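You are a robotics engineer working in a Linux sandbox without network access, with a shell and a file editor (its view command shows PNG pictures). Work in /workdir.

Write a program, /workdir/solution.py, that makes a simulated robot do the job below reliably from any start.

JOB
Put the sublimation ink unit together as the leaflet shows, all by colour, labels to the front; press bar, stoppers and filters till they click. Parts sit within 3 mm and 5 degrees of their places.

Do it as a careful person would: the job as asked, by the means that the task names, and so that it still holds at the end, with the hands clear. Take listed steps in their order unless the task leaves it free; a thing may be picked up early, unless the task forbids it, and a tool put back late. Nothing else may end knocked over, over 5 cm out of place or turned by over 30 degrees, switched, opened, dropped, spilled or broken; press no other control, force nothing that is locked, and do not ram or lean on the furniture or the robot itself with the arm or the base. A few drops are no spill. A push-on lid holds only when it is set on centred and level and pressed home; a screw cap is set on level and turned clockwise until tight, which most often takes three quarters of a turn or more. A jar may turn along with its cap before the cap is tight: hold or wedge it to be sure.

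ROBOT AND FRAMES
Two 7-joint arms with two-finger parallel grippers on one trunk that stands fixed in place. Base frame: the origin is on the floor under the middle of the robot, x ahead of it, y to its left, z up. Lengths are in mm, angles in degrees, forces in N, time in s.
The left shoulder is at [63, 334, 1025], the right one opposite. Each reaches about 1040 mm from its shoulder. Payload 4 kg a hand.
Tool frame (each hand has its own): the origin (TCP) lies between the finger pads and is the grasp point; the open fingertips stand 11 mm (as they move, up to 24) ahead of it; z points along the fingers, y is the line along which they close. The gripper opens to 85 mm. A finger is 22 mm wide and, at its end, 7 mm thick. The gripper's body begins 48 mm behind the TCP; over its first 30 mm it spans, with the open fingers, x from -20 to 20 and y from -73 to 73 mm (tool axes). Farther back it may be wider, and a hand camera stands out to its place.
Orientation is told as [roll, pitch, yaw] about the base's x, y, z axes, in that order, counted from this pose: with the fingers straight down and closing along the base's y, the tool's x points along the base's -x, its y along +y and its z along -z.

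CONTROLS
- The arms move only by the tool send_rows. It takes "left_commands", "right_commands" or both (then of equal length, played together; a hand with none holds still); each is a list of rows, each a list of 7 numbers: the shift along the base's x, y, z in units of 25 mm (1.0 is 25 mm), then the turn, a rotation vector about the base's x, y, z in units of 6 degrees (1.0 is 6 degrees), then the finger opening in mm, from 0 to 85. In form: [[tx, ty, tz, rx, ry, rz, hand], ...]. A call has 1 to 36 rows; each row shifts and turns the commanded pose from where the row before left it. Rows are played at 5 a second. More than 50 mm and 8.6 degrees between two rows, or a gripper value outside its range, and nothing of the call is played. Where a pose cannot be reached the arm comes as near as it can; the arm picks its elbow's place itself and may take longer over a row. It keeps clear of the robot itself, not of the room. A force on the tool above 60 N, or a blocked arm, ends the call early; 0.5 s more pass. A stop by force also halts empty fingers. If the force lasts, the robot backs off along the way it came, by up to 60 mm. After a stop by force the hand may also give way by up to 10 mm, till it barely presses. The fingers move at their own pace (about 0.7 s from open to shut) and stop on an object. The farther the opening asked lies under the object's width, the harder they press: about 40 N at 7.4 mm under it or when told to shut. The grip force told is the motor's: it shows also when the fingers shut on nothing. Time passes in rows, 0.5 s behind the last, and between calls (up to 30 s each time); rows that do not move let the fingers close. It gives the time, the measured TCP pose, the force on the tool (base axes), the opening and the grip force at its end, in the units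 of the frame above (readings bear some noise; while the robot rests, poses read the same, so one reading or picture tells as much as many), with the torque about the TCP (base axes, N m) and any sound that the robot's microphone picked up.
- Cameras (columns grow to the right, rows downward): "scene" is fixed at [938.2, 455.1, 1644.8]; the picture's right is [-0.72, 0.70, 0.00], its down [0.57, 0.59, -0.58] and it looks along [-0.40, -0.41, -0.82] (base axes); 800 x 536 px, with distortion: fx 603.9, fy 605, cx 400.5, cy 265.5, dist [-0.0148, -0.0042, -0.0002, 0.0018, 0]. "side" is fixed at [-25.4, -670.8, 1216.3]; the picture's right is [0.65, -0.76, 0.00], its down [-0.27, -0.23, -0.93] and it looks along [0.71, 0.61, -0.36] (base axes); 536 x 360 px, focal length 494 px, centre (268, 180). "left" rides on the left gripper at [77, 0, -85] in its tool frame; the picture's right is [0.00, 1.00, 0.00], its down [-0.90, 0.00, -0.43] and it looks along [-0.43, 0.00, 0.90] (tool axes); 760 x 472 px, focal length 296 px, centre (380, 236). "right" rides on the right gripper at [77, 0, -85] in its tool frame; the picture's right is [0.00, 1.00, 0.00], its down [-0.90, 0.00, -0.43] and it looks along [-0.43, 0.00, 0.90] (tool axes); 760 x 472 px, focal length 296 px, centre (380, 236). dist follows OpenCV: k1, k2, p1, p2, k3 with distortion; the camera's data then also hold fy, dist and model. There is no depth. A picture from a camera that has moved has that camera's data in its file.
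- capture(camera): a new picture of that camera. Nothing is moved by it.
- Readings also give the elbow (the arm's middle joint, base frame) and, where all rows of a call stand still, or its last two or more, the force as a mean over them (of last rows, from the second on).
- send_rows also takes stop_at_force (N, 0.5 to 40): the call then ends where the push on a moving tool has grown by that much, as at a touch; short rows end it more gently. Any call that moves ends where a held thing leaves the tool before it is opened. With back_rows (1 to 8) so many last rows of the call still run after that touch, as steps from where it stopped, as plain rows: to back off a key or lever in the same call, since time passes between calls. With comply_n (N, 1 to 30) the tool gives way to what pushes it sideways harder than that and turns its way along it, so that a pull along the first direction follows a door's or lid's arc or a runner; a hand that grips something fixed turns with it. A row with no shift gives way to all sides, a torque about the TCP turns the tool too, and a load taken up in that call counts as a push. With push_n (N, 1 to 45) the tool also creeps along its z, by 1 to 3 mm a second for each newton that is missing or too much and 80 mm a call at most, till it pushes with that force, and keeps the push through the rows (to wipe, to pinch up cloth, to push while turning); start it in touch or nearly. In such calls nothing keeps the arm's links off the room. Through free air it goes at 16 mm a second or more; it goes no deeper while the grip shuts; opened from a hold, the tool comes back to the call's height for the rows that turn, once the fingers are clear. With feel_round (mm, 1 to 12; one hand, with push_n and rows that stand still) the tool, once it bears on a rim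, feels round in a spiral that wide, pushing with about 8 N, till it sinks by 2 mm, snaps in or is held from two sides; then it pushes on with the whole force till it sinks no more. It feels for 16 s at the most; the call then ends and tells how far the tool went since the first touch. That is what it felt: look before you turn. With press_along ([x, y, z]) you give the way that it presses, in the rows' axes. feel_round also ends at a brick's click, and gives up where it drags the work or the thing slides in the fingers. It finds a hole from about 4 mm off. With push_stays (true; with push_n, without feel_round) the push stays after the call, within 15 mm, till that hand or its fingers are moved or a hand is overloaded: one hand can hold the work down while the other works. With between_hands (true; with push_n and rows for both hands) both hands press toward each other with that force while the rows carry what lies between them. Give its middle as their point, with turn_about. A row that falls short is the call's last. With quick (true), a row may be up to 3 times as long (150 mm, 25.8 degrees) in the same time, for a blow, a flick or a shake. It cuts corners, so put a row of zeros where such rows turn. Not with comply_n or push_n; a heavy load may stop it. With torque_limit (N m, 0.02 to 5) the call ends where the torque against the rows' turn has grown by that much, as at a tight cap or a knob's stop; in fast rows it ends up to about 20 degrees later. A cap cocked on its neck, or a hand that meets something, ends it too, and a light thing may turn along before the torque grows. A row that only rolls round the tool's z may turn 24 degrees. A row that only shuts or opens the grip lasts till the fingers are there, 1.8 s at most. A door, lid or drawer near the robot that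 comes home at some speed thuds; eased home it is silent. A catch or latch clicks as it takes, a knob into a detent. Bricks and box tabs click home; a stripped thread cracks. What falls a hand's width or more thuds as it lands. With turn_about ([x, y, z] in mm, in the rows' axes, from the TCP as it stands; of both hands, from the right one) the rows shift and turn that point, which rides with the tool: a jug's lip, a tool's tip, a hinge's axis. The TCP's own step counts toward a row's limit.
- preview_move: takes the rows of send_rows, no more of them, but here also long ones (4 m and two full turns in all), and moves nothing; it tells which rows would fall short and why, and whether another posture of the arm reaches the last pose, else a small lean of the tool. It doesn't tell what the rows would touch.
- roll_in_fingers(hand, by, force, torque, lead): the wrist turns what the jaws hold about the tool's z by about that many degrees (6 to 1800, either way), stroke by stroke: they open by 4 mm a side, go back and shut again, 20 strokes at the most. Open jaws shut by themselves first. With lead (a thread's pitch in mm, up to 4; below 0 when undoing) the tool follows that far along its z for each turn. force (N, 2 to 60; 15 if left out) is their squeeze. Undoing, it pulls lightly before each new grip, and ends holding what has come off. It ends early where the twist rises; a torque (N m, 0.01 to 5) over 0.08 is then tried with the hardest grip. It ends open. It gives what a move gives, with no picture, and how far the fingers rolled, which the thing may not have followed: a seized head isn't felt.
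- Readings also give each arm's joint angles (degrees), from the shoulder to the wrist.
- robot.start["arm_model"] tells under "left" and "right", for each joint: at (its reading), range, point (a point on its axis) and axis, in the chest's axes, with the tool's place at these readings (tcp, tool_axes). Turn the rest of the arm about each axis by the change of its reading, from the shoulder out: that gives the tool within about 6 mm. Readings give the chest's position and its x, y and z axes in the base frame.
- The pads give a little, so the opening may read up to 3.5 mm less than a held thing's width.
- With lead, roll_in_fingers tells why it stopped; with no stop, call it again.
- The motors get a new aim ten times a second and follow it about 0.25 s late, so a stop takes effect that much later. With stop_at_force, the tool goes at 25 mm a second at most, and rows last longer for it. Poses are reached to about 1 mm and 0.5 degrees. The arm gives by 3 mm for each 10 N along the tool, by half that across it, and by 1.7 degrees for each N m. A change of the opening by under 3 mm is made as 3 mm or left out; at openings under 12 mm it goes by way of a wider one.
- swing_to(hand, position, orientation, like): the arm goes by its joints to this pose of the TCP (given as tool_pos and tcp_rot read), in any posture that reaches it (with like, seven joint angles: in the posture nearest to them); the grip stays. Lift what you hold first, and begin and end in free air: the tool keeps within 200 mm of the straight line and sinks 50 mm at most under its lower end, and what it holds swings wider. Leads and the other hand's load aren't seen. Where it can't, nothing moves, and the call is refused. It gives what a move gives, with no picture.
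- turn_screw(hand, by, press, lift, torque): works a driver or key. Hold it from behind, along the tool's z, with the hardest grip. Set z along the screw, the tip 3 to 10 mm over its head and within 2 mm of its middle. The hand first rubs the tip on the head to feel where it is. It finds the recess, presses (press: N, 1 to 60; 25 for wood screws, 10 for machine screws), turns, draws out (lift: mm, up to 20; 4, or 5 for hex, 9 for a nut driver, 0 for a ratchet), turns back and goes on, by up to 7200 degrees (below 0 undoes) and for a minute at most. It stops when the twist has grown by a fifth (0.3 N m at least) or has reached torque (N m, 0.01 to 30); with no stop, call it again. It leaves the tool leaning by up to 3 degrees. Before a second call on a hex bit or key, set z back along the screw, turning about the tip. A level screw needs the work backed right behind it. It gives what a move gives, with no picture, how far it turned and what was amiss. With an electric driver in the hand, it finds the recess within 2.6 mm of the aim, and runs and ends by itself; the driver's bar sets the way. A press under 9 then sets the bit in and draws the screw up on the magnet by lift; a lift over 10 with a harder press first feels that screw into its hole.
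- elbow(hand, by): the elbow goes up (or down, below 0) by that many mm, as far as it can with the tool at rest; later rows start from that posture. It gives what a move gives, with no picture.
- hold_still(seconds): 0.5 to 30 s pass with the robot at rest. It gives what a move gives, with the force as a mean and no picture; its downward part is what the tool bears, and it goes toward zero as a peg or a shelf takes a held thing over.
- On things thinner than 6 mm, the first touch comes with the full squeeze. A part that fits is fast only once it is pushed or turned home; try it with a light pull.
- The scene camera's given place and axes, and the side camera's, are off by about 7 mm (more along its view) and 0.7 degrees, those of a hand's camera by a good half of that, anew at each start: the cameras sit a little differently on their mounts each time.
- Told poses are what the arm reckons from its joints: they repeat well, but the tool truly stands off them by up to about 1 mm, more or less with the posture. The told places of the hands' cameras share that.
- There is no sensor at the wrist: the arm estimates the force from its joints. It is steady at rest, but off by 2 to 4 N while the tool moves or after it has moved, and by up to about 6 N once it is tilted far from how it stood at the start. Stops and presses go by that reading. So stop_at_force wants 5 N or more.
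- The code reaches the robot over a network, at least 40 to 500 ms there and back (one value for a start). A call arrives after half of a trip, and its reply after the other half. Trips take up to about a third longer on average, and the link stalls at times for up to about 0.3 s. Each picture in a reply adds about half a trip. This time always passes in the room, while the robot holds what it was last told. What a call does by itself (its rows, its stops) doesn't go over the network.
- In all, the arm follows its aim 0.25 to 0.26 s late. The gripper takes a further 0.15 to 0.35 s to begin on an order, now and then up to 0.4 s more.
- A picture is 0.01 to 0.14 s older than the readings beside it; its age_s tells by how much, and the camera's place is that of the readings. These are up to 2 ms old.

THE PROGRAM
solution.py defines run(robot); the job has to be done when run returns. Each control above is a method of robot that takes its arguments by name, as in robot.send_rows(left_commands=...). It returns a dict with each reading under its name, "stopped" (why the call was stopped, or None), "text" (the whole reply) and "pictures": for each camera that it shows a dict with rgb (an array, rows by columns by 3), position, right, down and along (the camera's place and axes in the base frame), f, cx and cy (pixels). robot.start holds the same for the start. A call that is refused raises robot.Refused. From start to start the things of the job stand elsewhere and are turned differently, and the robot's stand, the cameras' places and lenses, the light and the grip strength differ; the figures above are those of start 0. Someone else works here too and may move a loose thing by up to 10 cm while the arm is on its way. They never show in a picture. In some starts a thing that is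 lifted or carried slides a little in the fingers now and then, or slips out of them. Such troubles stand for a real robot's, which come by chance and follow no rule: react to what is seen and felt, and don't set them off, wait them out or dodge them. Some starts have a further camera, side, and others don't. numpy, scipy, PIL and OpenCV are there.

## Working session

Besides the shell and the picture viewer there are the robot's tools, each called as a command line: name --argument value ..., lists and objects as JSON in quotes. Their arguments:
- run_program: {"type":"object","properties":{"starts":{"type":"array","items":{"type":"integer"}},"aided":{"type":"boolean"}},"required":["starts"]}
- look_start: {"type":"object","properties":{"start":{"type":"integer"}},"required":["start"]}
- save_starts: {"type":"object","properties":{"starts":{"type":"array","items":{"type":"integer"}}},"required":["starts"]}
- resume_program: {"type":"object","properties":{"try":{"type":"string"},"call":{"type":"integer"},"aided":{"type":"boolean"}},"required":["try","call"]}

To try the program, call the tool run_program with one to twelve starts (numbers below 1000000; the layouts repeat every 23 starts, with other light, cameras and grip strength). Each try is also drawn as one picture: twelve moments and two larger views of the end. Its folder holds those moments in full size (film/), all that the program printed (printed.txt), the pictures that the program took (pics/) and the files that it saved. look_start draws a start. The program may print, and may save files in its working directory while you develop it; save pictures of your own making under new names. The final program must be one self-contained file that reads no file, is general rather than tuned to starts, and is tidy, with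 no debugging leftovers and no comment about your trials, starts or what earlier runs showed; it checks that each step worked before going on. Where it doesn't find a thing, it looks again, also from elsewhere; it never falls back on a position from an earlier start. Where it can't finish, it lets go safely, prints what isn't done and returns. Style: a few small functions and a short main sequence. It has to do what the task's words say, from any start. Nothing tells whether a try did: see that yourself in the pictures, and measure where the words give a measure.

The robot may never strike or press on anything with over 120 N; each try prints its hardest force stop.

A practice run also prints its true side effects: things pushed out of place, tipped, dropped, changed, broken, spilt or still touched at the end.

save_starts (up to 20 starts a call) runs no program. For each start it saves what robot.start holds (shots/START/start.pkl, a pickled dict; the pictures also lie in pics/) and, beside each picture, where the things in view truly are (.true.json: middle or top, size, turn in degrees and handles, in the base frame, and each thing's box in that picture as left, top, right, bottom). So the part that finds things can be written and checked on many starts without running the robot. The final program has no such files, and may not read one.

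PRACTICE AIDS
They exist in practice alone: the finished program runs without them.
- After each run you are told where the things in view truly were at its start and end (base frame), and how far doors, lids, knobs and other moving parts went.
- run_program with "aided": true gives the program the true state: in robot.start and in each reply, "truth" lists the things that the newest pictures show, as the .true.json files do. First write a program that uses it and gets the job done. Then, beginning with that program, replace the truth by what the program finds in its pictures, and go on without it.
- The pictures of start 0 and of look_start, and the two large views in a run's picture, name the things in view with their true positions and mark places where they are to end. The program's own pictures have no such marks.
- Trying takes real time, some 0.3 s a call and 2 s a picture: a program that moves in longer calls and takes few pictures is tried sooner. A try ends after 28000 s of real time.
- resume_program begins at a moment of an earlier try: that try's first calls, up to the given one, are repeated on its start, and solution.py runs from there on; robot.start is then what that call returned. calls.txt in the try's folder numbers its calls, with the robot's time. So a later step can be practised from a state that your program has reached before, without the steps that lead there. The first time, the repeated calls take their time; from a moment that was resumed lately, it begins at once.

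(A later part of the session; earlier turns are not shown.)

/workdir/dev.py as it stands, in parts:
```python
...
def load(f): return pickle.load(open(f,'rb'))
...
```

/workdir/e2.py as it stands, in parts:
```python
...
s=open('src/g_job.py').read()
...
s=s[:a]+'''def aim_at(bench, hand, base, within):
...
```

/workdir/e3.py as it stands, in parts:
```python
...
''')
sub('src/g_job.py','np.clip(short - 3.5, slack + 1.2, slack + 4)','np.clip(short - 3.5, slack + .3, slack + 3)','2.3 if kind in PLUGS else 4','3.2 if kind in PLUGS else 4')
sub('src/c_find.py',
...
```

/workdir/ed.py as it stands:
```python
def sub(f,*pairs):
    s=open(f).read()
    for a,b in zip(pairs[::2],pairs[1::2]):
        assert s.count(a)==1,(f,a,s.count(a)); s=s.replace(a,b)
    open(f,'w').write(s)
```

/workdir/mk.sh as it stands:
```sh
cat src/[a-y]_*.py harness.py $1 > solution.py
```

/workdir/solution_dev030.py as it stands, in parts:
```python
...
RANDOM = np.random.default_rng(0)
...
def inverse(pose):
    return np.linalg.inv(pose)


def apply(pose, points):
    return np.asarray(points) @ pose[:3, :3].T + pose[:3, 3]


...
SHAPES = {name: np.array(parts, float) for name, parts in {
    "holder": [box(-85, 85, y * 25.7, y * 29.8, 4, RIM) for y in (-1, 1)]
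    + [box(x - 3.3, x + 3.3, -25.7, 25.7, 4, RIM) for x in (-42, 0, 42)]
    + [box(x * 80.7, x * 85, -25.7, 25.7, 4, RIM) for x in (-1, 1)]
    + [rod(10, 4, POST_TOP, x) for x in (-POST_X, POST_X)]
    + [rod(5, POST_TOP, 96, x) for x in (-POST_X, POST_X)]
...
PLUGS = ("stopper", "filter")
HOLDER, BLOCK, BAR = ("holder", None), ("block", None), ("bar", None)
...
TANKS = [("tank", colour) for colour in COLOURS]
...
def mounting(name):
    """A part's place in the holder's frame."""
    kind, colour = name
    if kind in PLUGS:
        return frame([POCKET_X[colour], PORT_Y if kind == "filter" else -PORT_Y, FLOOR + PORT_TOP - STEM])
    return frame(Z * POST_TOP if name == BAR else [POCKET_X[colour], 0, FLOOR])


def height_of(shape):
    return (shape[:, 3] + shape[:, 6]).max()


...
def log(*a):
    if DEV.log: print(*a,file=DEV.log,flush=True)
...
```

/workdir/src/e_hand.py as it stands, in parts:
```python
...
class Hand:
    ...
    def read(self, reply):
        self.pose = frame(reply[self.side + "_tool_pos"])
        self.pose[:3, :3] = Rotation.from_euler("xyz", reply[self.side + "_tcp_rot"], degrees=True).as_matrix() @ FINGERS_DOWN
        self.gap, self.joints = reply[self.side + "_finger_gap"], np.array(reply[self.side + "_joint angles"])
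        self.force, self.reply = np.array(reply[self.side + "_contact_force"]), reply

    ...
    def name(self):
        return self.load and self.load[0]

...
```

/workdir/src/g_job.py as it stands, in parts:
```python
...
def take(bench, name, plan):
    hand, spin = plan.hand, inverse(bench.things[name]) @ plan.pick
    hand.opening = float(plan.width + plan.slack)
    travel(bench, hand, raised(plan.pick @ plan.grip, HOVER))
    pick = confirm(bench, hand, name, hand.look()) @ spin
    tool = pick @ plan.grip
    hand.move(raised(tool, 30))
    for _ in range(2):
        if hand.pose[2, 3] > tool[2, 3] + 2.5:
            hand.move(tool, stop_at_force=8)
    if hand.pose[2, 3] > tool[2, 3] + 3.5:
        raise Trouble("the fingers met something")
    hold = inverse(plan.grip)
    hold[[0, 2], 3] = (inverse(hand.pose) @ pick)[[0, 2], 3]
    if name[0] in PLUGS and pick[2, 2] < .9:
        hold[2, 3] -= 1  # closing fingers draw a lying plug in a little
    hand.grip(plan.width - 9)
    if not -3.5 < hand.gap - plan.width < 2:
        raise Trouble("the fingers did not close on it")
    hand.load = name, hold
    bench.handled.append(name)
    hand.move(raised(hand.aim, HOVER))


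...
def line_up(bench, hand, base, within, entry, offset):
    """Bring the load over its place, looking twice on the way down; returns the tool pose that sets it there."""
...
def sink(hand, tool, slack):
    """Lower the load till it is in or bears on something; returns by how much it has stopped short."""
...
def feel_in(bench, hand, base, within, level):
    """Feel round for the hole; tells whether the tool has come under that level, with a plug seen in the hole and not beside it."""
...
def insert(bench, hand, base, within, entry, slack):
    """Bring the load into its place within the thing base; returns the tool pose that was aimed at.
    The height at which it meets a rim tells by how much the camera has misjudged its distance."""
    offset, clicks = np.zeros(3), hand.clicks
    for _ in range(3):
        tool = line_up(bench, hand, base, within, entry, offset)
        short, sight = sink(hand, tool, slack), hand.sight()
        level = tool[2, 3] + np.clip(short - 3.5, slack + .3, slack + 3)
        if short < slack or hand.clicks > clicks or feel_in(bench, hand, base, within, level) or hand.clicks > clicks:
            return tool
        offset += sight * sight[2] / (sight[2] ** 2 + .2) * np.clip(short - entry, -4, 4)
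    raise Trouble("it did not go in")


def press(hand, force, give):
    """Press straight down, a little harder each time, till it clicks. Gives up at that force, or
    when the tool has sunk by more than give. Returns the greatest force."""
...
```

```bash
cd /workdir && export OMP_NUM_THREADS=1 OPENBLAS_NUM_THREADS=1 && cat > k63.py <<'E'
import glob,re,collections,pickle
import numpy as np
np.set_printoptions(suppress=True,linewidth=170,precision=1)
G=collections.defaultdict(list)
for f in sorted(glob.glob('runs/0[23]*_start*/log.txt')):
    run=int(f[5:8])
    if run<26: continue
    L=open(f).read().split('\n'); cur=None
    for l in L:
        m=re.match(r'(\w+ )?(tank|bar|stopper|filter) plan (\w+) cost ([\d.]+) (\d+) (\d+) lean (\d+) tilt (\d+)>(\d+) (final|\[)',l)
        if m: cur=dict(kind=m[2],col=m[1],lean=int(m[7]),t0=int(m[8]),holds=[],bases=[],pick=None); continue
        if cur is None or cur['kind'] in('tank','bar'): continue
        m=re.search(r'w(\d+) (hold|sighting) (\w+).*?err \[(.*?)\].*moved \[(.*?)\]',l)
        if m:
            e=np.array(m[4].split(),float); mv=np.array(m[5].split(),float)
            if m[2]=='hold': cur['holds'].append((int(m[1]),e,mv))
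            elif m[3] in('holder','block'): cur['bases'].append(e)
            elif cur['pick'] is None: cur['pick']=(int(m[1]),e)
        m=re.search(r'sunk to ([-\d.]+)',l)
        if m and len(cur['holds'])>=2 and len(cur['bases'])>=2:
            d=pickle.load(open(f[:-7]+'w%03d.pkl'%cur['holds'][1][0],'rb')); Rt=d['tool'][:3,:3]
            sight=np.array([-77,0,85.])/114.7; up=np.array([85,0,77.])/114.7
            def loc(e): t=Rt.T@e; return np.array([t@sight,t[1],t@up])
            e1=loc(cur['holds'][1][1]-cur['bases'][1]); e0=loc(cur['holds'][0][1]-cur['holds'][0][2]-cur['bases'][1])
            lying=abs(cur['t0']-cur['lean'])>8
            G[(cur['kind'],'lying' if lying else 'upright',cur['lean'],run>=32)].append(np.r_[e0,e1,float(m[1])>4.5]); cur=None
for k in sorted(G):
    a=np.array(G[k]); print(k,len(a),'before',a[:,:3].mean(0),a[:,:3].std(0),'after',a[:,3:6].mean(0),a[:,3:6].std(0),'miss',int(a[:,6].sum()))
a=np.array(G[('stopper','lying',90,False)]+G[('stopper','lying',90,True)]); print(a[a[:,6]>0][:,3:6].T); print(a[a[:,6]==0][:,3:6].T)
E
python k63.py
```

```text
('filter', 'lying', 27, False) 13 before [-1.   0.1 -1.6] [1.4 1.1 1.2] after [ 0.2  0.4 -0.1] [1.2 0.7 0.3] miss 0
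('filter', 'lying', 27, True) 8 before [-0.6  0.3 -2.1] [1.2 1.1 0.6] after [-0.1  0.1 -0.4] [0.9 0.6 0.4] miss 0
('filter', 'lying', 35, False) 3 before [-0.2  0.6 -2.1] [1.3 0.8 0.3] after [0.3 0.8 0.2] [0.8 0.6 0.3] miss 0
('filter', 'lying', 35, True) 4 before [-1.1  0.7 -1.6] [1.1 1.6 2. ] after [-0.4  0.1  0.2] [0.4 1.  0.2] miss 0
('filter', 'lying', 50, False) 2 before [1.  0.5 1.2] [0.6 0.8 0.9] after [1.1 0.2 0.1] [1.7 0.  0.4] miss 1
('filter', 'lying', 65, False) 21 before [ 0.1 -0.4  0.9] [1.9 1.2 1.8] after [0.9 0.2 0.4] [1.8 0.6 0.5] miss 2
('filter', 'lying', 65, True) 10 before [ 0.4 -0.2  0.5] [1.3 0.8 1.8] after [ 0.9 -0.3  0.6] [0.8 0.6 0.5] miss 1
('filter', 'lying', 80, False) 4 before [-1.3 -1.1  0.7] [0.9 1.6 0.6] after [-0.8 -0.4  0.5] [1.4 0.4 0.4] miss 0
('filter', 'lying', 90, False) 2 before [ 3.8 -1.   2.9] [1.7 0.3 1.4] after [4.8 0.1 1.3] [1.8 0.  0. ] miss 1
('filter', 'lying', 90, True) 1 before [-1.1  0.8 -1. ] [0. 0. 0.] after [0.3 0.5 1.2] [0. 0. 0.] miss 0
('filter', 'upright', 0, False) 12 before [-0.1  0.1  1. ] [0.9 0.3 0.6] after [0.9 0.1 0.8] [1.  0.5 0.3] miss 0
('filter', 'upright', 0, True) 8 before [-0.1  0.4  0.6] [0.8 0.3 0.7] after [0.7 0.3 0.8] [0.8 0.5 0.5] miss 0
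('filter', 'upright', 20, False) 21 before [ 0.2 -0.1  0.3] [1.2 1.2 1.3] after [ 1.4 -0.1  0.5] [0.9 0.4 0.8] miss 1
('filter', 'upright', 20, True) 12 before [ 0.8 -0.3  0.1] [1.4 0.8 2. ] after [ 1.7 -0.5  0.3] [0.9 0.4 0.9] miss 0
('filter', 'upright', 27, False) 2 before [ 1.   1.  -0.2] [0.4 0.7 0.5] after [ 1.9  0.3 -0.2] [1.1 0.5 0.5] miss 0
('stopper', 'lying', 27, True) 1 before [ 0.5 -0.2 -2.3] [0. 0. 0.] after [-0.1 -0.7 -1. ] [0. 0. 0.] miss 0
('stopper', 'lying', 35, False) 3 before [-2.  -1.6 -2.6] [2.  0.8 1.1] after [-2.4  0.7 -0.6] [1.8 0.9 0.3] miss 2
('stopper', 'lying', 35, True) 2 before [-1.9 -1.8 -1.7] [0.7 1.  1.4] after [-2.2  0.  -0.6] [1.1 0.5 0.1] miss 2
('stopper', 'lying', 50, False) 1 before [-0.8 -0.6  0.5] [0. 0. 0.] after [-1.5  1.1 -0.1] [0. 0. 0.] miss 1
('stopper', 'lying', 50, True) 1 before [-2.1 -0.1 -1.9] [0. 0. 0.] after [-3.7  0.5  0.3] [0. 0. 0.] miss 1
('stopper', 'lying', 65, False) 1 before [ 2.2 -0.5 -1.6] [0. 0. 0.] after [ 1.5 -1.7  0.5] [0. 0. 0.] miss 0
('stopper', 'lying', 80, False) 5 before [ 0.9 -1.2  0.3] [0.6 1.3 1.6] after [ 1.  -0.1  0.8] [1.2 0.4 0.8] miss 0
('stopper', 'lying', 80, True) 3 before [-0.4 -1.5 -0.7] [0.6 1.4 1.7] after [ 0.2 -0.2  0.8] [1.  0.4 0.6] miss 0
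('stopper', 'lying', 90, False) 47 before [-0.  -0.5  0.7] [1.9 1.2 1.5] after [0.5 0.  0.5] [2.  0.7 0.6] miss 20
('stopper', 'lying', 90, True) 26 before [-0.4 -0.1  0.9] [1.4 1.3 1. ] after [ 0.3 -0.1  0.6] [1.3 0.6 0.4] miss 9
('stopper', 'upright', 0, False) 11 before [ 0.1 -0.2  0.9] [1.1 0.5 0.9] after [ 0.6 -0.4  0.9] [1.6 0.5 0.6] miss 0
('stopper', 'upright', 0, True) 4 before [ 0.4 -0.2  0.7] [0.8 0.4 0.8] after [1.  0.  0.6] [1.4 0.5 0.9] miss 0
('stopper', 'upright', 35, False) 1 before [-0.8 -2.8  0.3] [0. 0. 0.] after [-1.  -1.7 -1.1] [0. 0. 0.] miss 1
[[-0.8  1.6  3.3  0.7 -1.7 -2.2  4.  -1.8 -2.5 -0.9 -1.2 -1.6 -2.2 -0.2 -1.2 -2.9 -2.5 -1.5 -0.1 -2.6 -2.5 -1.5  2.1 -1.4  1.3 -2.1 -1.  -1.3 -0.2]
 [ 0.1 -0.7 -0.3 -0.5  0.7  1.  -0.3  0.1  0.1 -0.   0.3  0.9 -1.2  1.   0.1 -0.5 -0.3  0.1  0.2  0.  -0.5 -1.1 -0.2  0.3  0.3 -1.5 -0.2 -0.7  0.3]
 [ 0.1  2.1  1.2 -0.2 -0.1 -0.3  0.1 -0.3  1.   0.9 -0.2 -0.2 -0.   0.2  0.5  0.9  1.5 -0.4  0.2  0.4  0.4  0.7  0.8 -0.3  1.2  1.   0.1  0.7 -0.1]]
[[ 1.1  2.5  3.5  2.7  0.3  1.4  2.   2.   1.1  1.5 -0.5  3.1  1.9 -0.6  0.2  2.7  0.8 -0.5  0.7 -1.2  0.5  3.1  0.4  5.3  0.9  1.6  1.1  1.5  2.3 -0.   2.3 -0.1  1.
   1.5 -0.4  0.9  1.   0.  -0.4  1.4  0.2  1.   2.   0.7]
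 [ 0.  -0.2  0.1 -1.1  0.8 -0.6  0.3  0.3 -0.9 -0.   0.5 -0.2  0.   0.   0.6  0.1 -0.3  0.4 -0.6 -1.  -0.4 -0.3 -0.3 -0.1  0.9  0.3  2.7 -0.9 -0.4  0.3 -0.6 -0.3  0.6
  -0.4  0.9 -0.5  0.6  0.5 -0.2  0.3 -0.4  1.5 -0.1 -0.5]
 [ 0.6  0.5  0.6  0.4  1.7  0.4  1.2  1.   1.   0.3  0.1  0.3  0.3  0.  -0.9  1.3  0.  -0.1  0.4  0.9 -0.   0.8  0.2  0.   1.7  0.8  1.6  0.5  1.   1.7  0.4  0.3  0.5
   0.7  1.1  0.4  1.   0.7  0.5  1.1  0.2  0.3  0.8  0.4]]
```

```bash
cd /workdir && export OMP_NUM_THREADS=1 OPENBLAS_NUM_THREADS=1 && cat > k64.py <<'E'
from dev import *
import re,collections
E=collections.defaultdict(list)
for d in sorted(glob.glob('runs/0[23]*_start*')):
    if int(d[5:8])<26: continue
    fs=sorted(glob.glob(d+'/w*.pkl'))
    if not fs: continue
    v=load(fs[-1]); T=v['truth']
    if len(v['done'])<13: continue
    for n in v['done']:
        c=Z*height_of(SHAPES[n[0]])/2
        E[n[0]].append(apply(inverse(T[HOLDER])@T[n],c)-apply(mounting(n),c))
for k,e in E.items(): print(k,len(e),np.mean(e,0),np.std(e,0))
# hits and misses by true tip offset at first sink
G=collections.defaultdict(list)
for f in sorted(glob.glob('runs/0[23]*_start*/log.txt')):
    run=int(f[5:8])
    if run<26: continue
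    cur=None
    for l in open(f):
        m=re.match(r'(\w+ )?(tank|bar|stopper|filter) plan (\w+) cost ([\d.]+) (\d+) (\d+) lean (\d+) tilt (\d+)>(\d+) (final)',l)
        if m: cur=dict(kind=m[2],col=m[1],lean=int(m[7]),t0=int(m[8]),holds=[],bases=[],sunk=[]); continue
        if 'plan' in l: cur=None
        if cur is None or cur['kind'] in('tank','bar'): continue
        m=re.search(r'w(\d+) (hold|sighting) (\w+).*?err \[(.*?)\].*moved \[(.*?)\]',l)
        if m and not cur['sunk']:
            e=np.array(m[4].split(),float)
            if m[2]=='hold': cur['holds'].append((int(m[1]),e))
            elif m[3] in('holder','block'): cur['bases'].append(e)
        m=re.search(r'sunk to ([-\d.]+)',l)
        if m: cur['sunk'].append(float(m[1]))
        elif cur['sunk'] and len(cur['holds'])>=2:
            d=load(f[:-7]+'w%03d.pkl'%cur['holds'][1][0]); Rt=d['tool'][:3,:3]; H=d['truth'][HOLDER][:3,:3]
            e=cur['holds'][1][1]-cur['bases'][1]; s=Rt@np.array([-77,0,85.]); s[2]=0; s/=np.linalg.norm(s)
            G[cur['kind'],cur['lean']].append([e@s,e@np.cross(Z,s),*(H.T@e)[:2],min(cur['sunk'])>4.5,(H.T@s)[1],Rt[2,0]]); cur=None
for k in sorted(G):
    a=np.array(G[k]); a=a[a[:,0].argsort()]
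    print(k,len(a),'holder frame mean',a[:,2:4].mean(0),'sight.y %.1f camup %.1f'%tuple(a[:,5:].mean(0)),' '.join('%.1f%s'%(r[0],'*' if r[4] else '') for r in a))
E
python k64.py
```

```text
tank 84 [-0.1 -0.5 -0. ] [0.6 0.5 0. ]
bar 21 [-0. -1.  0.] [0.1 0.3 0. ]
stopper 84 [-0.2 -0.5  0. ] [0.6 0.5 0. ]
filter 84 [-0.1 -0.5  0. ] [0.6 0.5 0. ]
('filter', 0) 20 holder frame mean [0.2 0. ] sight.y -1.0 camup -0.0 -1.4 -1.0 -0.9 -0.6 -0.5 -0.4 -0.3 -0.3 -0.3 -0.2 -0.2 -0.2 -0.1 0.1 0.6 0.6 0.8 0.9 1.3 1.5
('filter', 20) 33 holder frame mean [-0.1  1.2] sight.y -0.0 camup 0.0 -1.5 -1.3 -1.1 -1.1 -1.0 -0.9 -0.7 -0.7 -0.6 -0.6 -0.2 -0.2 -0.1 -0.1 0.0 0.1 0.4 0.4 0.7 1.4 1.5 1.5 1.6 1.6 1.9 2.2 2.3 2.4 2.4 2.4 2.5 2.7 2.7
('filter', 27) 8 holder frame mean [0.4 0.9] sight.y -0.4 camup -0.3 -1.4 -1.0 -0.6 -0.0 0.3 0.4 0.4 1.0
('filter', 35) 3 holder frame mean [0.5 1.2] sight.y -0.5 camup -0.6 -1.1 -0.5 1.2
('filter', 50) 1 holder frame mean [-0.1 -0.6] sight.y 1.0 camup -0.8 -0.6*
('filter', 65) 20 holder frame mean [-0.2  0.8] sight.y 1.0 camup 0.2 -2.6* -1.4* -1.0 -0.3 0.3 0.4 0.5 0.6 1.1 1.2 1.2 1.5 1.5 1.6 1.6 1.7 1.8 2.1 2.2* 2.5
('filter', 80) 4 holder frame mean [-0.  -0.1] sight.y 1.0 camup 0.5 -1.8 0.3 0.3 0.9
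('filter', 90) 3 holder frame mean [0.3 3.3] sight.y 1.0 camup 1.0 1.0 3.1* 5.9
('stopper', 0) 15 holder frame mean [-0.2  0.7] sight.y -0.7 camup 0.0 -1.7 -1.5 -1.4 -1.2 -1.0 -1.0 -0.4 -0.2 -0.2 0.1 0.6 0.8 1.1 1.5 2.4
('stopper', 27) 1 holder frame mean [0.3 0.6] sight.y 0.6 camup -0.5 0.2
('stopper', 35) 5 holder frame mean [-0.1 -1.1] sight.y 0.9 camup -0.6 -3.2* -2.4* -1.0* -0.7* 0.1
('stopper', 50) 2 holder frame mean [ 0.3 -2.1] sight.y 1.0 camup -0.0 -3.7* -0.3*
('stopper', 65) 1 holder frame mean [0.7 2.2] sight.y 0.9 camup -0.9 1.5
('stopper', 80) 8 holder frame mean [0.4 1.1] sight.y 0.9 camup -0.2 -0.5 0.3 0.9 1.3 1.3 1.4 1.4 2.7
('stopper', 90) 73 holder frame mean [0.  0.7] sight.y 1.0 camup 0.5 -1.9* -1.7* -1.6 -1.6* -1.5* -1.5 -1.4* -1.4* -1.3* -1.3* -1.2 -1.0* -1.0* -0.9 -0.7* -0.7* -0.6* -0.6* -0.5* -0.4 -0.4 -0.4 -0.3 -0.3 -0.2* -0.1* -0.0 0.0 0.1* 0.2 0.3 0.3 0.4 0.4* 0.4 0.5 0.6 0.8 0.8 1.0 1.0 1.1 1.1 1.2 1.3 1.4 1.4 1.4 1.5 1.5 1.6 1.6 1.7 1.8 1.8 1.8 1.8 2.0 2.1 2.2 2.2 2.2 2.3 2.3 2.4 2.6* 2.6 2.9 2.9 3.0 3.2* 3.2* 4.1
```

```bash
cd /workdir && export OMP_NUM_THREADS=1 OPENBLAS_NUM_THREADS=1 && rm -rf src_old6 && cp -r src src_old6 && python - <<'E'
from ed import sub
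sub('src/g_job.py',
'''        hold[2, 3] -= 1  # closing fingers draw a lying plug in a little
''','''        hold[2, 3] += .8 if name[0] == "stopper" else -.7  # closing fingers shift a lying plug a little
''',
'''    offset, clicks = np.zeros(3), hand.clicks
    for _ in range(3):
        tool = line_up(bench, hand, base, within, entry, offset)
        short, sight = sink(hand, tool, slack), hand.sight()
        level = tool[2, 3] + np.clip(short - 3.5, slack + .3, slack + 3)
        if short < slack or hand.clicks > clicks or feel_in(bench, hand, base, within, level) or hand.clicks > clicks:
            return tool
        offset += sight * sight[2] / (sight[2] ** 2 + .2) * np.clip(short - entry, -4, 4)
''','''    offset, clicks = np.zeros(3), hand.clicks
    may_wedge = hand.name() in TANKS and hand.gap < 40  # feeling would drive the fingers in between the tanks
    for _ in range(3):
        tool = line_up(bench, hand, base, within, entry, offset)
        short, sight = sink(hand, tool, slack), hand.sight()
        level = tool[2, 3] + np.clip(short - 3.5, slack + .3, slack + 3)
        if short < slack or hand.clicks > clicks:
            return tool
        if not may_wedge and (feel_in(bench, hand, base, within, level) or hand.clicks > clicks):
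            return tool
        step = sight[2] / (sight[2] ** 2 + .2) * np.clip(short - entry, -4, 4)
        offset += sight * np.copysign(max(abs(step), 2), step) if hand.name()[0] in PLUGS else RANDOM.normal(0, [.8, .8, 0])
''')
E
cat src/c_find.py
```

```text
# ---------------------------------------------------------------- finding things

CELL = 2
GRID = np.mgrid[400:900:CELL, -500:640:CELL].transpose(1, 2, 0)


def spots(xs, ys, zs):
    return np.array(list(itertools.product(xs, ys, zs)), float)


def corners(shape, grow=0):
    return shape[:, None, 1:4] + (shape[:, None, 4:] + grow) * spots(*[(-1, 1)] * 3)


def ring(radius, y, z):
    return np.array([[radius, y, z], [-radius, y, z], [0, y + radius, z], [0, y - radius, z]])


# Places on each kind of thing that show its paint from any side; None stands for its ink colour.
SPOTS = {
    "holder": {"magenta": spots([127], [-12], [40]), "cyan": spots([114], [-12], [40]),
               "yellow": spots([140], [-12], [40]), "white": spots([-83, 0, 83], [-28, 28], [RIM])},
    "block": {"wood": spots([0, -74, -42, 42, 74], [0, -30, 30], [12])},
    "tank": {"white": np.r_[spots([-11, 11], [0, 20], [80]), ring(4, PORT_Y, PORT_TOP)], None: ring(5, -PORT_Y, PORT_TOP)},
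    "fallen tank": {"white": np.r_[spots([0], [-12, 12], [68]), spots([0], [PORT_Y], [84])],
                    None: np.r_[spots([0], [-15, 15], [50]), spots([-2, 0, 2], [-PORT_Y], [85])]},
    "bar": {"orange": np.r_[spots([-4, 4], [0], [18, 30]), spots([-85, -45, 45, 85], [0], [4])]},
    "stopper": {None: np.r_[spots([0], [0], [13, 4]), ring(5, 0, 17)]},
    "filter": {"white": np.r_[ring(7, 0, 15), spots([0], [0], [4, 9])], None: spots([0], [0], [25, 28])},
}

# How each kind may rest: the turn from upright, the height of its origin, and the paint all round it.
RESTS = {
    "holder": [(Z * 0, 0, None)], "block": [(Z * 0, 0, "bare")], "bar": [(Z * 0, 0, None), (X * 99, 8.8, None)],
    "tank": [(Z * 0, 0, None), (Y * 90, 17, None), (Y * -90, 17, None), (X * 90, 25, None), (X * -90, 25, None)],
    "stopper": [(Y * 90, 7, "bare"), (Z * 0, 12 - STEM, "wood"), (Y * 45, 12, "wood")],
    "filter": [(Y * 90, 8.5, "bare"), (Y * 62, 2.1, "bare"), (Y * 123, 18.6, "bare"), (Z * 0, 12 - STEM, "wood")],
}


def unhidden(view, solids, level=0):
    """The weight of each pixel: nil on the fingers and on solids that rise over this level, else the greater the nearer the table."""
    rows, columns = np.indices(view.rgb.shape[:2], np.float32) - np.float32(view.centre[::-1, None, None])
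    mask = (300 / (view.told[2, 3] - TABLE)) ** 4 / (1 + (rows ** 2 + columns ** 2) / view.focal ** 2) ** 2
    mask = np.pad(np.float32(mask[5:-5, 5:-5]), 5)
    for shape, pose in [(gripper(view.gap), view.tool), *solids]:
        for points in apply(pose, corners(shape, 1)):
            seen = apply(inverse(view.camera()), points)
            if seen[:, 2].min() > 5 and points[:, 2].max() > TABLE + level + 7 and shape is not SHAPES["block"]:
                cv2.fillConvexPoly(mask, cv2.convexHull(view.pixels(seen).round().astype(np.int32)), 0)
    return mask


def colouring(name, pose):
    """The paints to be expected of a thing at this pose, each with its places."""
    ground = next((paint for _, height, paint in RESTS[name[0]] if abs(pose[2, 3] - TABLE - height) < .1), None)
    ink = "glossy" if name == ("stopper", "black") and ground == "bare" else name[1]
    kind = "fallen tank" if name in TANKS and pose[2, 2] < .5 else name[0]
    paints = [(paint or ink, apply(pose, places)) for paint, places in SPOTS[kind].items()]
    if ground:
        reach = np.abs(SHAPES[name[0]][:, 4:6]).max(0) + 9
        around = apply(pose, spots([-reach[0], reach[0]], [-reach[1], reach[1]], [0, 25]))
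        paints.append((ground, np.c_[around[:, :2], np.full(8, TABLE + 12 if ground == "wood" else pose[2, 3])]))
    return paints


def traces(kind, pose, eye, step):
    """Lines (points, directions) that an eye in the thing's frame sees: the outline, and on a lying
    stopper the streaks of light along its stem, which tell its two ends apart."""
    lines = [outline(SHAPES[kind], eye, step)]
    if kind == "stopper" and pose[2, 2] < .5:
        angles = np.arctan2(eye[1], eye[0]) + np.radians([-44, -22, 0, 22, 44])
        streaks = np.array([[3.8 * np.cos(angle), 3.8 * np.sin(angle), z] for angle in angles for z in (2, 3.2, 4.4, 5.5)])
        lines.append((streaks, 0 * streaks + Z))
    return lines


def traced(outline_mark, streak_mark=1):
    return outline_mark * np.clip(.5 + 2 * streak_mark, 0, 1)


def rating(name, pose, views, masks):
    """How well colours and edges in these views suit the named thing at this pose, from 0 to 1."""
    paints, marks, weights = colouring(name, pose), 0, .02
    for view, mask in zip(views, masks):
        back, seen = inverse(view.camera()), []
        for paint, places in paints:
            pixels = view.pixels(apply(back, places))[None]
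            seen.append((sample(view.paint(paint), pixels) / 255, pixels))
        for points, tangents in traces(name[0], pose, inverse(back @ pose)[:3, 3], 2):
            pixels, ahead = (view.pixels(apply(back @ pose, points + tangents * way))[None] for way in (0, .1))
            along = (ahead - pixels) @ [1, 1j]
            seen.append((-(sample(view.edges, pixels) @ [1, 1j] * along.conj() / (along + 1e-9)).real, pixels))
        marks += np.array([(mark * sample(mask, pixels)).mean() for mark, pixels in seen])
        weights += np.array([sample(mask, pixels).mean() for _, pixels in seen])
    colours, lines = np.split(marks / weights, [len(paints)])
    if DEBUG: print(np.round(marks/weights,2).tolist(),end='')  #D
    scale = 1.3 if paints[0][0] == "glossy" else .7 if paints[-1][0] == "wood" else 1  # by how well it stands out there
    return scale * traced(*lines) * np.prod(colours + .01 / weights[:len(paints)]) ** (1 / len(paints))


def agreed(views, masks, grid, height, paint=None):
    """A paint, or else the edges, on a level grid, as far as the views agree on it there."""
    total, weights = 0, .05
    for view, mask in zip(views, masks):
        weight = view.flattened(mask, grid, height)
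        flat = view.flattened(view.paint(paint) if paint else view.smooth, grid, height)
        flat = flat / np.float32(255) if paint else grain(flat, .4 * np.ptp(grid[:2, 0, 0]))
        total, weights = total + flat * weight, weights + weight
    return total / weights


def guesses(name, views, masks, grid, level):
    """Poses on the table, or on a level over it, at which the views agree on the thing's colours and outline, best first."""
    layer = functools.cache(lambda height, paint: agreed(views, masks, grid, height, paint).ravel())

    def layers(points, paint):
        return [(layer(round(z / 2 / cell) * 2 * cell, paint), round(x / cell) * grid.shape[1] + round(y / cell))
                for x, y, z in points]

    def following(cells, points, tangents):
        along = np.complex64(tangents @ [1j, 1])
        edges = sum(flat.take(cells + shift, mode="clip") * way.conj() ** 2 for way, (flat, shift) in zip(along, layers(points, None)))
        return -edges.real / sum(abs(along) ** 2)

    shape, cell, found = SHAPES[name[0]], grid[1, 0, 0] - grid[0, 0, 0], []
    size = np.linalg.norm(shape[:, 1:4] + shape[:, 4:], axis=1).max()
    for turn, height, _ in (rest for rest in RESTS[name[0]] if not level or rest[2] == "bare"):
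        rest = frame(Z * (TABLE + level + height), turn)
        lines = traces(name[0], rest, rest[2, :3] * 1000, 1.5 + size / 20)
        for yaw in np.arange(0, 360 if turn.any() or name[0] not in PLUGS else 1, min(15, 350 / size)):
            pose = frame(turn=Z * yaw) @ rest
            paints = [layers(places, paint) for paint, places in colouring(name, pose)]
            cells, scores = np.flatnonzero(paints[0][0][0] > .15) - paints[0][0][1], 1
            for places in paints:
                scores = scores * np.mean([flat.take(cells + shift, mode="clip") for flat, shift in places], 0) ** (1 / len(paints))
                cells, scores = cells[scores > .35], scores[scores > .35]
            scores *= traced(*(following(cells, apply(pose, points), tangents @ pose[:2, :3].T) for points, tangents in lines))
            found += [(scores[i], nudged(pose, [*grid.reshape(-1, 2)[cells[i] % (grid.size // 2)], 0])) for i in np.argsort(-scores)[:4]]
    return sorted(found, key=lambda guess: -guess[0])


def possible(kind, pose, others):
    """Whether a thing can be there: a plug stands or leans only in a hole of its size, and nothing lies within another thing."""
    if kind in PLUGS and pose[2, 2] > .6:
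        return all(min(np.hypot(*(pose - hole)[:2, 3]) for hole in holes(kind, at)) < 6 for shape, at in others if shape is SHAPES["block"])
    return all(outside(shape, apply(inverse(at) @ pose, SHAPES[kind][:, 1:4])).min() > 3 for shape, at in others if shape is not TUBES)


def holes(kind, block):
    return [block @ frame([x, BORE_Y[kind], 12 - STEM]) for x in POCKET_X.values()]


def find(name, views, others, grid=GRID, level=0):
    """Likely poses of a thing in these views, each with its rating, best first."""
    masks = [unhidden(view, others, level) for view in views]
    tried, found = [], []
    for score, guess in guesses(name, views, masks, grid, level):
        if len(tried) > 5 or tried and score < .5 * tried[0][0]:
            break
        fresh = all(distance(guess, pose) > 8 or np.linalg.norm(turn_between(guess, pose)) > 25 for _, pose in tried)
        if fresh and possible(name[0], guess, others):
            tried.append((score, guess))
            near = sorted(views, key=lambda view: distance(view.told, guess))[:4]
            pose = measure(SHAPES[name[0]], guess, near, (3, 3, 0, 0, 0, 10), others, reaches=(4, 3, 2, 2))
            found.append((rating(name, pose, views, masks), pose))
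            if DEBUG: print('   ',name,show(guess),'%.2f rating %.2f'%(score,found[-1][0]))  #D
    return sorted(found, key=lambda result: -result[0])


def adjust(views, things):
    """Refine the camera's mount in one hand's views, together with the places of these (shape, pose)."""
    mount = views[0].mount.copy()

    def moving(view, pose, index):
        return lambda change: inverse(view.camera(mount + change[:6])) @ nudged(pose, [*change[index:index + 2], 0], Z * change[index + 2])

    sights = [(view, shape, moving(view, pose, 6 + 3 * index), view.blockers([]))
              for view in views for index, (shape, pose) in enumerate(things)]
    sights += [(view, finger_marks(view.gap), lambda change, view=view: inverse(view.camera(mount + change[:6])) @ view.tool, [])
               for view in views]
    change = fit(sights, [1, 1, 1, .4, .4, .4] + [2, 2, 1] * len(things), (4, 3, 2, 2), step=4)
    views[0].mount += change[:6]
```

```bash
cd /workdir && sh mk.sh && python -c "import ast;ast.parse(open('solution.py').read())"
```

```text
(no output)
```

run_program --starts '[171,172,173,174,175,176]'

```text
start 171: the program ran to its end; ended at 1139 s after 771 calls; force stops 0; side effects: none; picture: runs/035_start171/film.png
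truly, at the start (base frame, mm): ink tank holder middle [697.0, 169.0, 808.0], turned -90.0 degrees; cyan ink tank middle [616.0, 346.0, 804.0], turned -83.0 degrees; magenta ink tank middle [614.0, 455.0, 804.0], turned -25.0 degrees; yellow ink tank middle [739.0, 352.0, 804.0], turned -134.0 degrees; black ink tank middle [544.0, 424.0, 804.0], turned -82.0 degrees; retaining bar middle [576.0, 200.0, 779.0], turned -65.0 degrees; cyan fill stopper middle [516.0, -46.0, 767.0], turned 24.0 degrees; magenta fill stopper middle [559.0, 58.0, 775.0], turned -90.0 degrees; yellow fill stopper middle [512.0, 73.0, 767.0], turned 116.0 degrees; black fill stopper middle [559.0, 16.0, 775.0], turned -90.0 degrees; cyan air filter middle [647.0, -8.0, 768.0], turned 68.0 degrees; magenta air filter middle [655.0, -71.0, 768.0], turned 3.0 degrees; yellow air filter middle [601.0, 58.0, 780.0], turned -90.0 degrees; black air filter middle [723.0, -62.0, 768.0], turned 165.0 degrees; plug block middle [580.0, -5.0, 766.0], turned -90.0 degrees; leaflet middle [687.0, -330.0, 893.0], turned -106.0 degrees
truly, at the end (base frame, mm): ink tank holder middle [697.0, 169.0, 808.0], turned -90.0 degrees; cyan ink tank middle [697.0, 265.0, 811.0], turned -90.0 degrees; magenta ink tank middle [696.0, 222.0, 811.0], turned -90.0 degrees; yellow ink tank middle [696.0, 180.0, 811.0], turned -90.0 degrees; black ink tank middle [696.0, 137.0, 811.0], turned -90.0 degrees; retaining bar middle [696.0, 201.0, 866.0], turned -90.0 degrees; cyan fill stopper middle [681.0, 265.0, 858.0], turned -170.0 degrees; magenta fill stopper middle [680.0, 222.0, 858.0], turned -48.0 degrees; yellow fill stopper middle [680.0, 180.0, 858.0], turned 177.0 degrees; black fill stopper middle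 [680.0, 137.0, 858.0], turned -60.0 degrees; cyan air filter middle [713.0, 265.0, 863.0], turned 178.0 degrees; magenta air filter middle [712.0, 222.0, 863.0], turned -160.0 degrees; yellow air filter middle [712.0, 180.0, 863.0], turned -51.0 degrees; black air filter middle [712.0, 137.0, 863.0], turned -51.0 degrees
truly, parts that move: sticky roll turns from 0 (shut) to 360 (open) degrees: 0 at the start, 0 to 0 on the way, 0 at the end
black filter: the black filter is not where it was
The unit is assembled.

start 172: the program ran to its end; ended at 1270 s after 712 calls; force stops 0; side effects: none; picture: runs/035_start172/film.png
truly, at the start (base frame, mm): ink tank holder middle [722.0, 154.0, 808.0], turned -80.0 degrees; cyan ink tank middle [582.0, 355.0, 804.0], turned -89.0 degrees; magenta ink tank middle [752.0, 482.0, 804.0], turned -25.0 degrees; yellow ink tank middle [701.0, 355.0, 804.0], turned -34.0 degrees; black ink tank middle [582.0, 432.0, 804.0], turned 64.0 degrees; retaining bar middle [584.0, 204.0, 779.0], turned -55.0 degrees; cyan fill stopper middle [667.0, -19.0, 767.0], turned -167.0 degrees; magenta fill stopper middle [640.0, -66.0, 767.0], turned -110.0 degrees; yellow fill stopper middle [517.0, -141.0, 767.0], turned -113.0 degrees; black fill stopper middle [511.0, -103.0, 767.0], turned 180.0 degrees; cyan air filter middle [518.0, -46.0, 768.0], turned 49.0 degrees; magenta air filter middle [601.0, -68.0, 780.0], turned -90.0 degrees; yellow air filter middle [681.0, -82.0, 768.0], turned -121.0 degrees; black air filter middle [745.0, -74.0, 768.0], turned -24.0 degrees; plug block middle [580.0, -5.0, 766.0], turned -90.0 degrees; leaflet middle [693.0, -335.0, 893.0], turned -104.0 degrees
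truly, at the end (base frame, mm): ink tank holder middle [722.0, 154.0, 808.0], turned -80.0 degrees; cyan ink tank middle [706.0, 249.0, 811.0], turned -80.0 degrees; magenta ink tank middle [713.0, 207.0, 811.0], turned -81.0 degrees; yellow ink tank middle [720.0, 165.0, 811.0], turned -80.0 degrees; black ink tank middle [727.0, 124.0, 811.0], turned -81.0 degrees; retaining bar middle [716.0, 186.0, 866.0], turned -80.0 degrees; cyan fill stopper middle [690.0, 246.0, 858.0], turned 179.0 degrees; magenta fill stopper middle [697.0, 204.0, 858.0], turned -179.0 degrees; yellow fill stopper middle [704.0, 162.0, 858.0], turned -156.0 degrees; black fill stopper middle [711.0, 122.0, 858.0], turned 155.0 degrees; cyan air filter middle [722.0, 251.0, 863.0], turned 177.0 degrees; magenta air filter middle [729.0, 210.0, 863.0], turned 170.0 degrees; yellow air filter middle [736.0, 167.0, 863.0], turned 170.0 degrees; black air filter middle [742.0, 127.0, 863.0], turned -172.0 degrees
truly, parts that move: sticky roll turns from 0 (shut) to 360 (open) degrees: 0 at the start, 0 to 0 on the way, 0 at the end
The unit is assembled.

start 173: the program ran to its end; ended at 1144 s after 755 calls; force stops 0; side effects: none; picture: runs/035_start173/film.png
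truly, at the start (base frame, mm): ink tank holder middle [703.0, 42.0, 808.0], turned -90.0 degrees; cyan ink tank middle [573.0, 245.0, 804.0], turned -110.0 degrees; magenta ink tank middle [695.0, 306.0, 804.0], turned 87.0 degrees; yellow ink tank middle [717.0, 235.0, 804.0], turned 164.0 degrees; black ink tank middle [635.0, 394.0, 804.0], turned 110.0 degrees; retaining bar middle [575.0, 108.0, 779.0], turned -62.0 degrees; cyan fill stopper middle [559.0, -126.0, 775.0], turned -90.0 degrees; magenta fill stopper middle [753.0, -120.0, 767.0], turned 136.0 degrees; yellow fill stopper middle [512.0, -107.0, 767.0], turned 108.0 degrees; black fill stopper middle [512.0, -72.0, 767.0], turned -122.0 degrees; cyan air filter middle [515.0, -36.0, 768.0], turned -111.0 degrees; magenta air filter middle [705.0, -136.0, 768.0], turned 38.0 degrees; yellow air filter middle [601.0, -42.0, 780.0], turned -90.0 degrees; black air filter middle [601.0, -126.0, 780.0], turned -90.0 degrees; plug block middle [580.0, -105.0, 766.0], turned -90.0 degrees; leaflet middle [693.0, -435.0, 893.0], turned -104.0 degrees
truly, at the end (base frame, mm): ink tank holder middle [703.0, 42.0, 808.0], turned -90.0 degrees; cyan ink tank middle [703.0, 137.0, 811.0], turned -91.0 degrees; magenta ink tank middle [703.0, 95.0, 811.0], turned -90.0 degrees; yellow ink tank middle [702.0, 53.0, 811.0], turned -90.0 degrees; black ink tank middle [703.0, 11.0, 811.0], turned -90.0 degrees; retaining bar middle [702.0, 74.0, 866.0], turned -90.0 degrees; cyan fill stopper middle [687.0, 137.0, 858.0], turned -127.0 degrees; magenta fill stopper middle [687.0, 95.0, 858.0], turned 152.0 degrees; yellow fill stopper middle [686.0, 53.0, 858.0], turned -170.0 degrees; black fill stopper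 middle [687.0, 11.0, 858.0], turned -161.0 degrees; cyan air filter middle [719.0, 137.0, 863.0], turned 176.0 degrees; magenta air filter middle [719.0, 95.0, 863.0], turned -32.0 degrees; yellow air filter middle [718.0, 53.0, 863.0], turned -10.0 degrees; black air filter middle [719.0, 11.0, 863.0], turned 39.0 degrees; window sash middle [342.0, 593.0, 1545.0], turned to 0.0 degrees (shut 0.0, open 80.0)
truly, parts that move: window sash turns from 0 (shut) to 80 (open) degrees: 0 at the start, 0 to 0 on the way, 0 at the end; sticky roll turns from 0 (shut) to 360 (open) degrees: 0 at the start, 0 to 0 on the way, 0 at the end
The unit is assembled.

start 174: the program ran to its end; ended at 1316 s after 795 calls; force stops 0; side effects: none; picture: runs/035_start174/film.png
truly, at the start (base frame, mm): ink tank holder middle [691.0, 38.0, 808.0], turned -90.0 degrees; cyan ink tank middle [628.0, 243.0, 804.0], turned -90.0 degrees; magenta ink tank middle [589.0, 307.0, 804.0], turned -179.0 degrees; yellow ink tank middle [700.0, 249.0, 804.0], turned 146.0 degrees; black ink tank middle [634.0, 416.0, 804.0], turned 80.0 degrees; retaining bar middle [575.0, 102.0, 779.0], turned -62.0 degrees; cyan fill stopper middle [751.0, 19.0, 767.0], turned 85.0 degrees; magenta fill stopper middle [734.0, -166.0, 767.0], turned 71.0 degrees; yellow fill stopper middle [516.0, -88.0, 767.0], turned 134.0 degrees; black fill stopper middle [570.0, -82.0, 775.0], turned -96.0 degrees; cyan air filter middle [671.0, -163.0, 768.0], turned 131.0 degrees; magenta air filter middle [746.0, -123.0, 768.0], turned -93.0 degrees; yellow air filter middle [514.0, -182.0, 768.0], turned 67.0 degrees; black air filter middle [607.0, -129.0, 780.0], turned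 -96.0 degrees; plug block middle [588.0, -105.0, 766.0], turned -96.0 degrees; leaflet middle [696.0, -437.0, 893.0], turned -103.0 degrees
truly, at the end (base frame, mm): ink tank holder middle [691.0, 38.0, 808.0], turned -90.0 degrees; cyan ink tank middle [691.0, 133.0, 811.0], turned -90.0 degrees; magenta ink tank middle [690.0, 91.0, 811.0], turned -90.0 degrees; yellow ink tank middle [691.0, 49.0, 811.0], turned -90.0 degrees; black ink tank middle [690.0, 6.0, 811.0], turned -90.0 degrees; retaining bar middle [690.0, 70.0, 866.0], turned -90.0 degrees; cyan fill stopper middle [675.0, 133.0, 858.0], turned -170.0 degrees; magenta fill stopper middle [674.0, 91.0, 858.0], turned 155.0 degrees; yellow fill stopper middle [675.0, 49.0, 858.0], turned -166.0 degrees; black fill stopper middle [674.0, 6.0, 858.0], turned -78.0 degrees; cyan air filter middle [707.0, 133.0, 863.0], turned 168.0 degrees; magenta air filter middle [706.0, 91.0, 863.0], turned -116.0 degrees; yellow air filter middle [707.0, 49.0, 863.0], turned 60.0 degrees; black air filter middle [706.0, 6.0, 863.0], turned 25.0 degrees
truly, parts that move: sticky roll turns from 0 (shut) to 360 (open) degrees: 0 at the start, 0 to 0 on the way, 0 at the end
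The unit is assembled.

start 175: the program ran to its end; ended at 1400 s after 729 calls; force stops 0; side effects: none; picture: runs/035_start175/film.png
truly, at the start (base frame, mm): ink tank holder middle [665.0, 110.0, 808.0], turned -87.0 degrees; cyan ink tank middle [509.0, 301.0, 804.0], turned 33.0 degrees; magenta ink tank middle [562.0, 409.0, 804.0], turned 3.0 degrees; yellow ink tank middle [598.0, 309.0, 804.0], turned 64.0 degrees; black ink tank middle [706.0, 329.0, 804.0], turned -82.0 degrees; retaining bar middle [543.0, 140.0, 779.0], turned -66.0 degrees; cyan fill stopper middle [683.0, -110.0, 767.0], turned 71.0 degrees; magenta fill stopper middle [694.0, -59.0, 767.0], turned 78.0 degrees; yellow fill stopper middle [459.0, -111.0, 767.0], turned 4.0 degrees; black fill stopper middle [529.0, -35.0, 775.0], turned -91.0 degrees; cyan air filter middle [624.0, -62.0, 768.0], turned -156.0 degrees; magenta air filter middle [569.0, -120.0, 780.0], turned -91.0 degrees; yellow air filter middle [572.0, 6.0, 780.0], turned -91.0 degrees; black air filter middle [468.0, 70.0, 768.0], turned 107.0 degrees; plug block middle [549.0, -57.0, 766.0], turned -91.0 degrees; leaflet middle [635.0, -378.0, 893.0], turned -100.0 degrees
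truly, at the end (base frame, mm): ink tank holder middle [666.0, 110.0, 808.0], turned -87.0 degrees; cyan ink tank middle [661.0, 205.0, 811.0], turned -88.0 degrees; magenta ink tank middle [662.0, 163.0, 811.0], turned -87.0 degrees; yellow ink tank middle [664.0, 121.0, 811.0], turned -87.0 degrees; black ink tank middle [667.0, 79.0, 811.0], turned -87.0 degrees; retaining bar middle [663.0, 142.0, 866.0], turned -87.0 degrees; cyan fill stopper middle [645.0, 204.0, 858.0], turned 162.0 degrees; magenta fill stopper middle [646.0, 162.0, 858.0], turned 147.0 degrees; yellow fill stopper middle [648.0, 120.0, 858.0], turned -146.0 degrees; black fill stopper middle [651.0, 78.0, 858.0], turned -57.0 degrees; cyan air filter middle [677.0, 206.0, 863.0], turned 51.0 degrees; magenta air filter middle [678.0, 164.0, 863.0], turned -19.0 degrees; yellow air filter middle [680.0, 121.0, 863.0], turned -78.0 degrees; black air filter middle [683.0, 80.0, 863.0], turned -147.0 degrees
truly, parts that move: sticky roll turns from 0 (shut) to 360 (open) degrees: 0 at the start, -0.1 to 0 on the way, -0.1 at the end
cyan filter: it slipped out of the fingers
black filter: the black filter is not where it was
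The unit is assembled.

start 176: the program ran to its end; ended at 1296 s after 697 calls; force stops 0; side effects: none; picture: runs/035_start176/film.png
truly, at the start (base frame, mm): ink tank holder middle [675.0, 123.0, 808.0], turned -89.0 degrees; cyan ink tank middle [516.0, 295.0, 804.0], turned -96.0 degrees; magenta ink tank middle [535.0, 381.0, 804.0], turned 20.0 degrees; yellow ink tank middle [691.0, 307.0, 804.0], turned 171.0 degrees; black ink tank middle [610.0, 384.0, 804.0], turned -143.0 degrees; retaining bar middle [464.0, 148.0, 766.0], turned -105.0 degrees; cyan fill stopper middle [509.0, -76.0, 775.0], turned -90.0 degrees; magenta fill stopper middle [475.0, -206.0, 767.0], turned 77.0 degrees; yellow fill stopper middle [703.0, -48.0, 767.0], turned 35.0 degrees; black fill stopper middle [538.0, 161.0, 767.0], turned 71.0 degrees; cyan air filter middle [624.0, -46.0, 768.0], turned -4.0 degrees; magenta air filter middle [622.0, -132.0, 768.0], turned 4.0 degrees; yellow air filter middle [581.0, 276.0, 768.0], turned 18.0 degrees; black air filter middle [466.0, -24.0, 768.0], turned -8.0 degrees; plug block middle [530.0, -55.0, 766.0], turned -90.0 degrees
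truly, at the end (base frame, mm): ink tank holder middle [675.0, 123.0, 808.0], turned -89.0 degrees; cyan ink tank middle [673.0, 218.0, 811.0], turned -90.0 degrees; magenta ink tank middle [674.0, 176.0, 811.0], turned -89.0 degrees; yellow ink tank middle [674.0, 134.0, 811.0], turned -90.0 degrees; black ink tank middle [675.0, 92.0, 811.0], turned -89.0 degrees; retaining bar middle [673.0, 155.0, 866.0], turned 91.0 degrees; cyan fill stopper middle [657.0, 218.0, 858.0], turned -180.0 degrees; magenta fill stopper middle [658.0, 176.0, 858.0], turned 178.0 degrees; yellow fill stopper middle [658.0, 134.0, 858.0], turned 163.0 degrees; black fill stopper middle [659.0, 92.0, 858.0], turned 177.0 degrees; cyan air filter middle [689.0, 218.0, 863.0], turned 170.0 degrees; magenta air filter middle [690.0, 176.0, 863.0], turned 58.0 degrees; yellow air filter middle [690.0, 134.0, 863.0], turned 170.0 degrees; black air filter middle [691.0, 93.0, 863.0], turned 168.0 degrees
truly, parts that move: sticky roll turns from 0 (shut) to 360 (open) degrees: 0 at the start, 0 to 0 on the way, 0 at the end
The unit is assembled.
```

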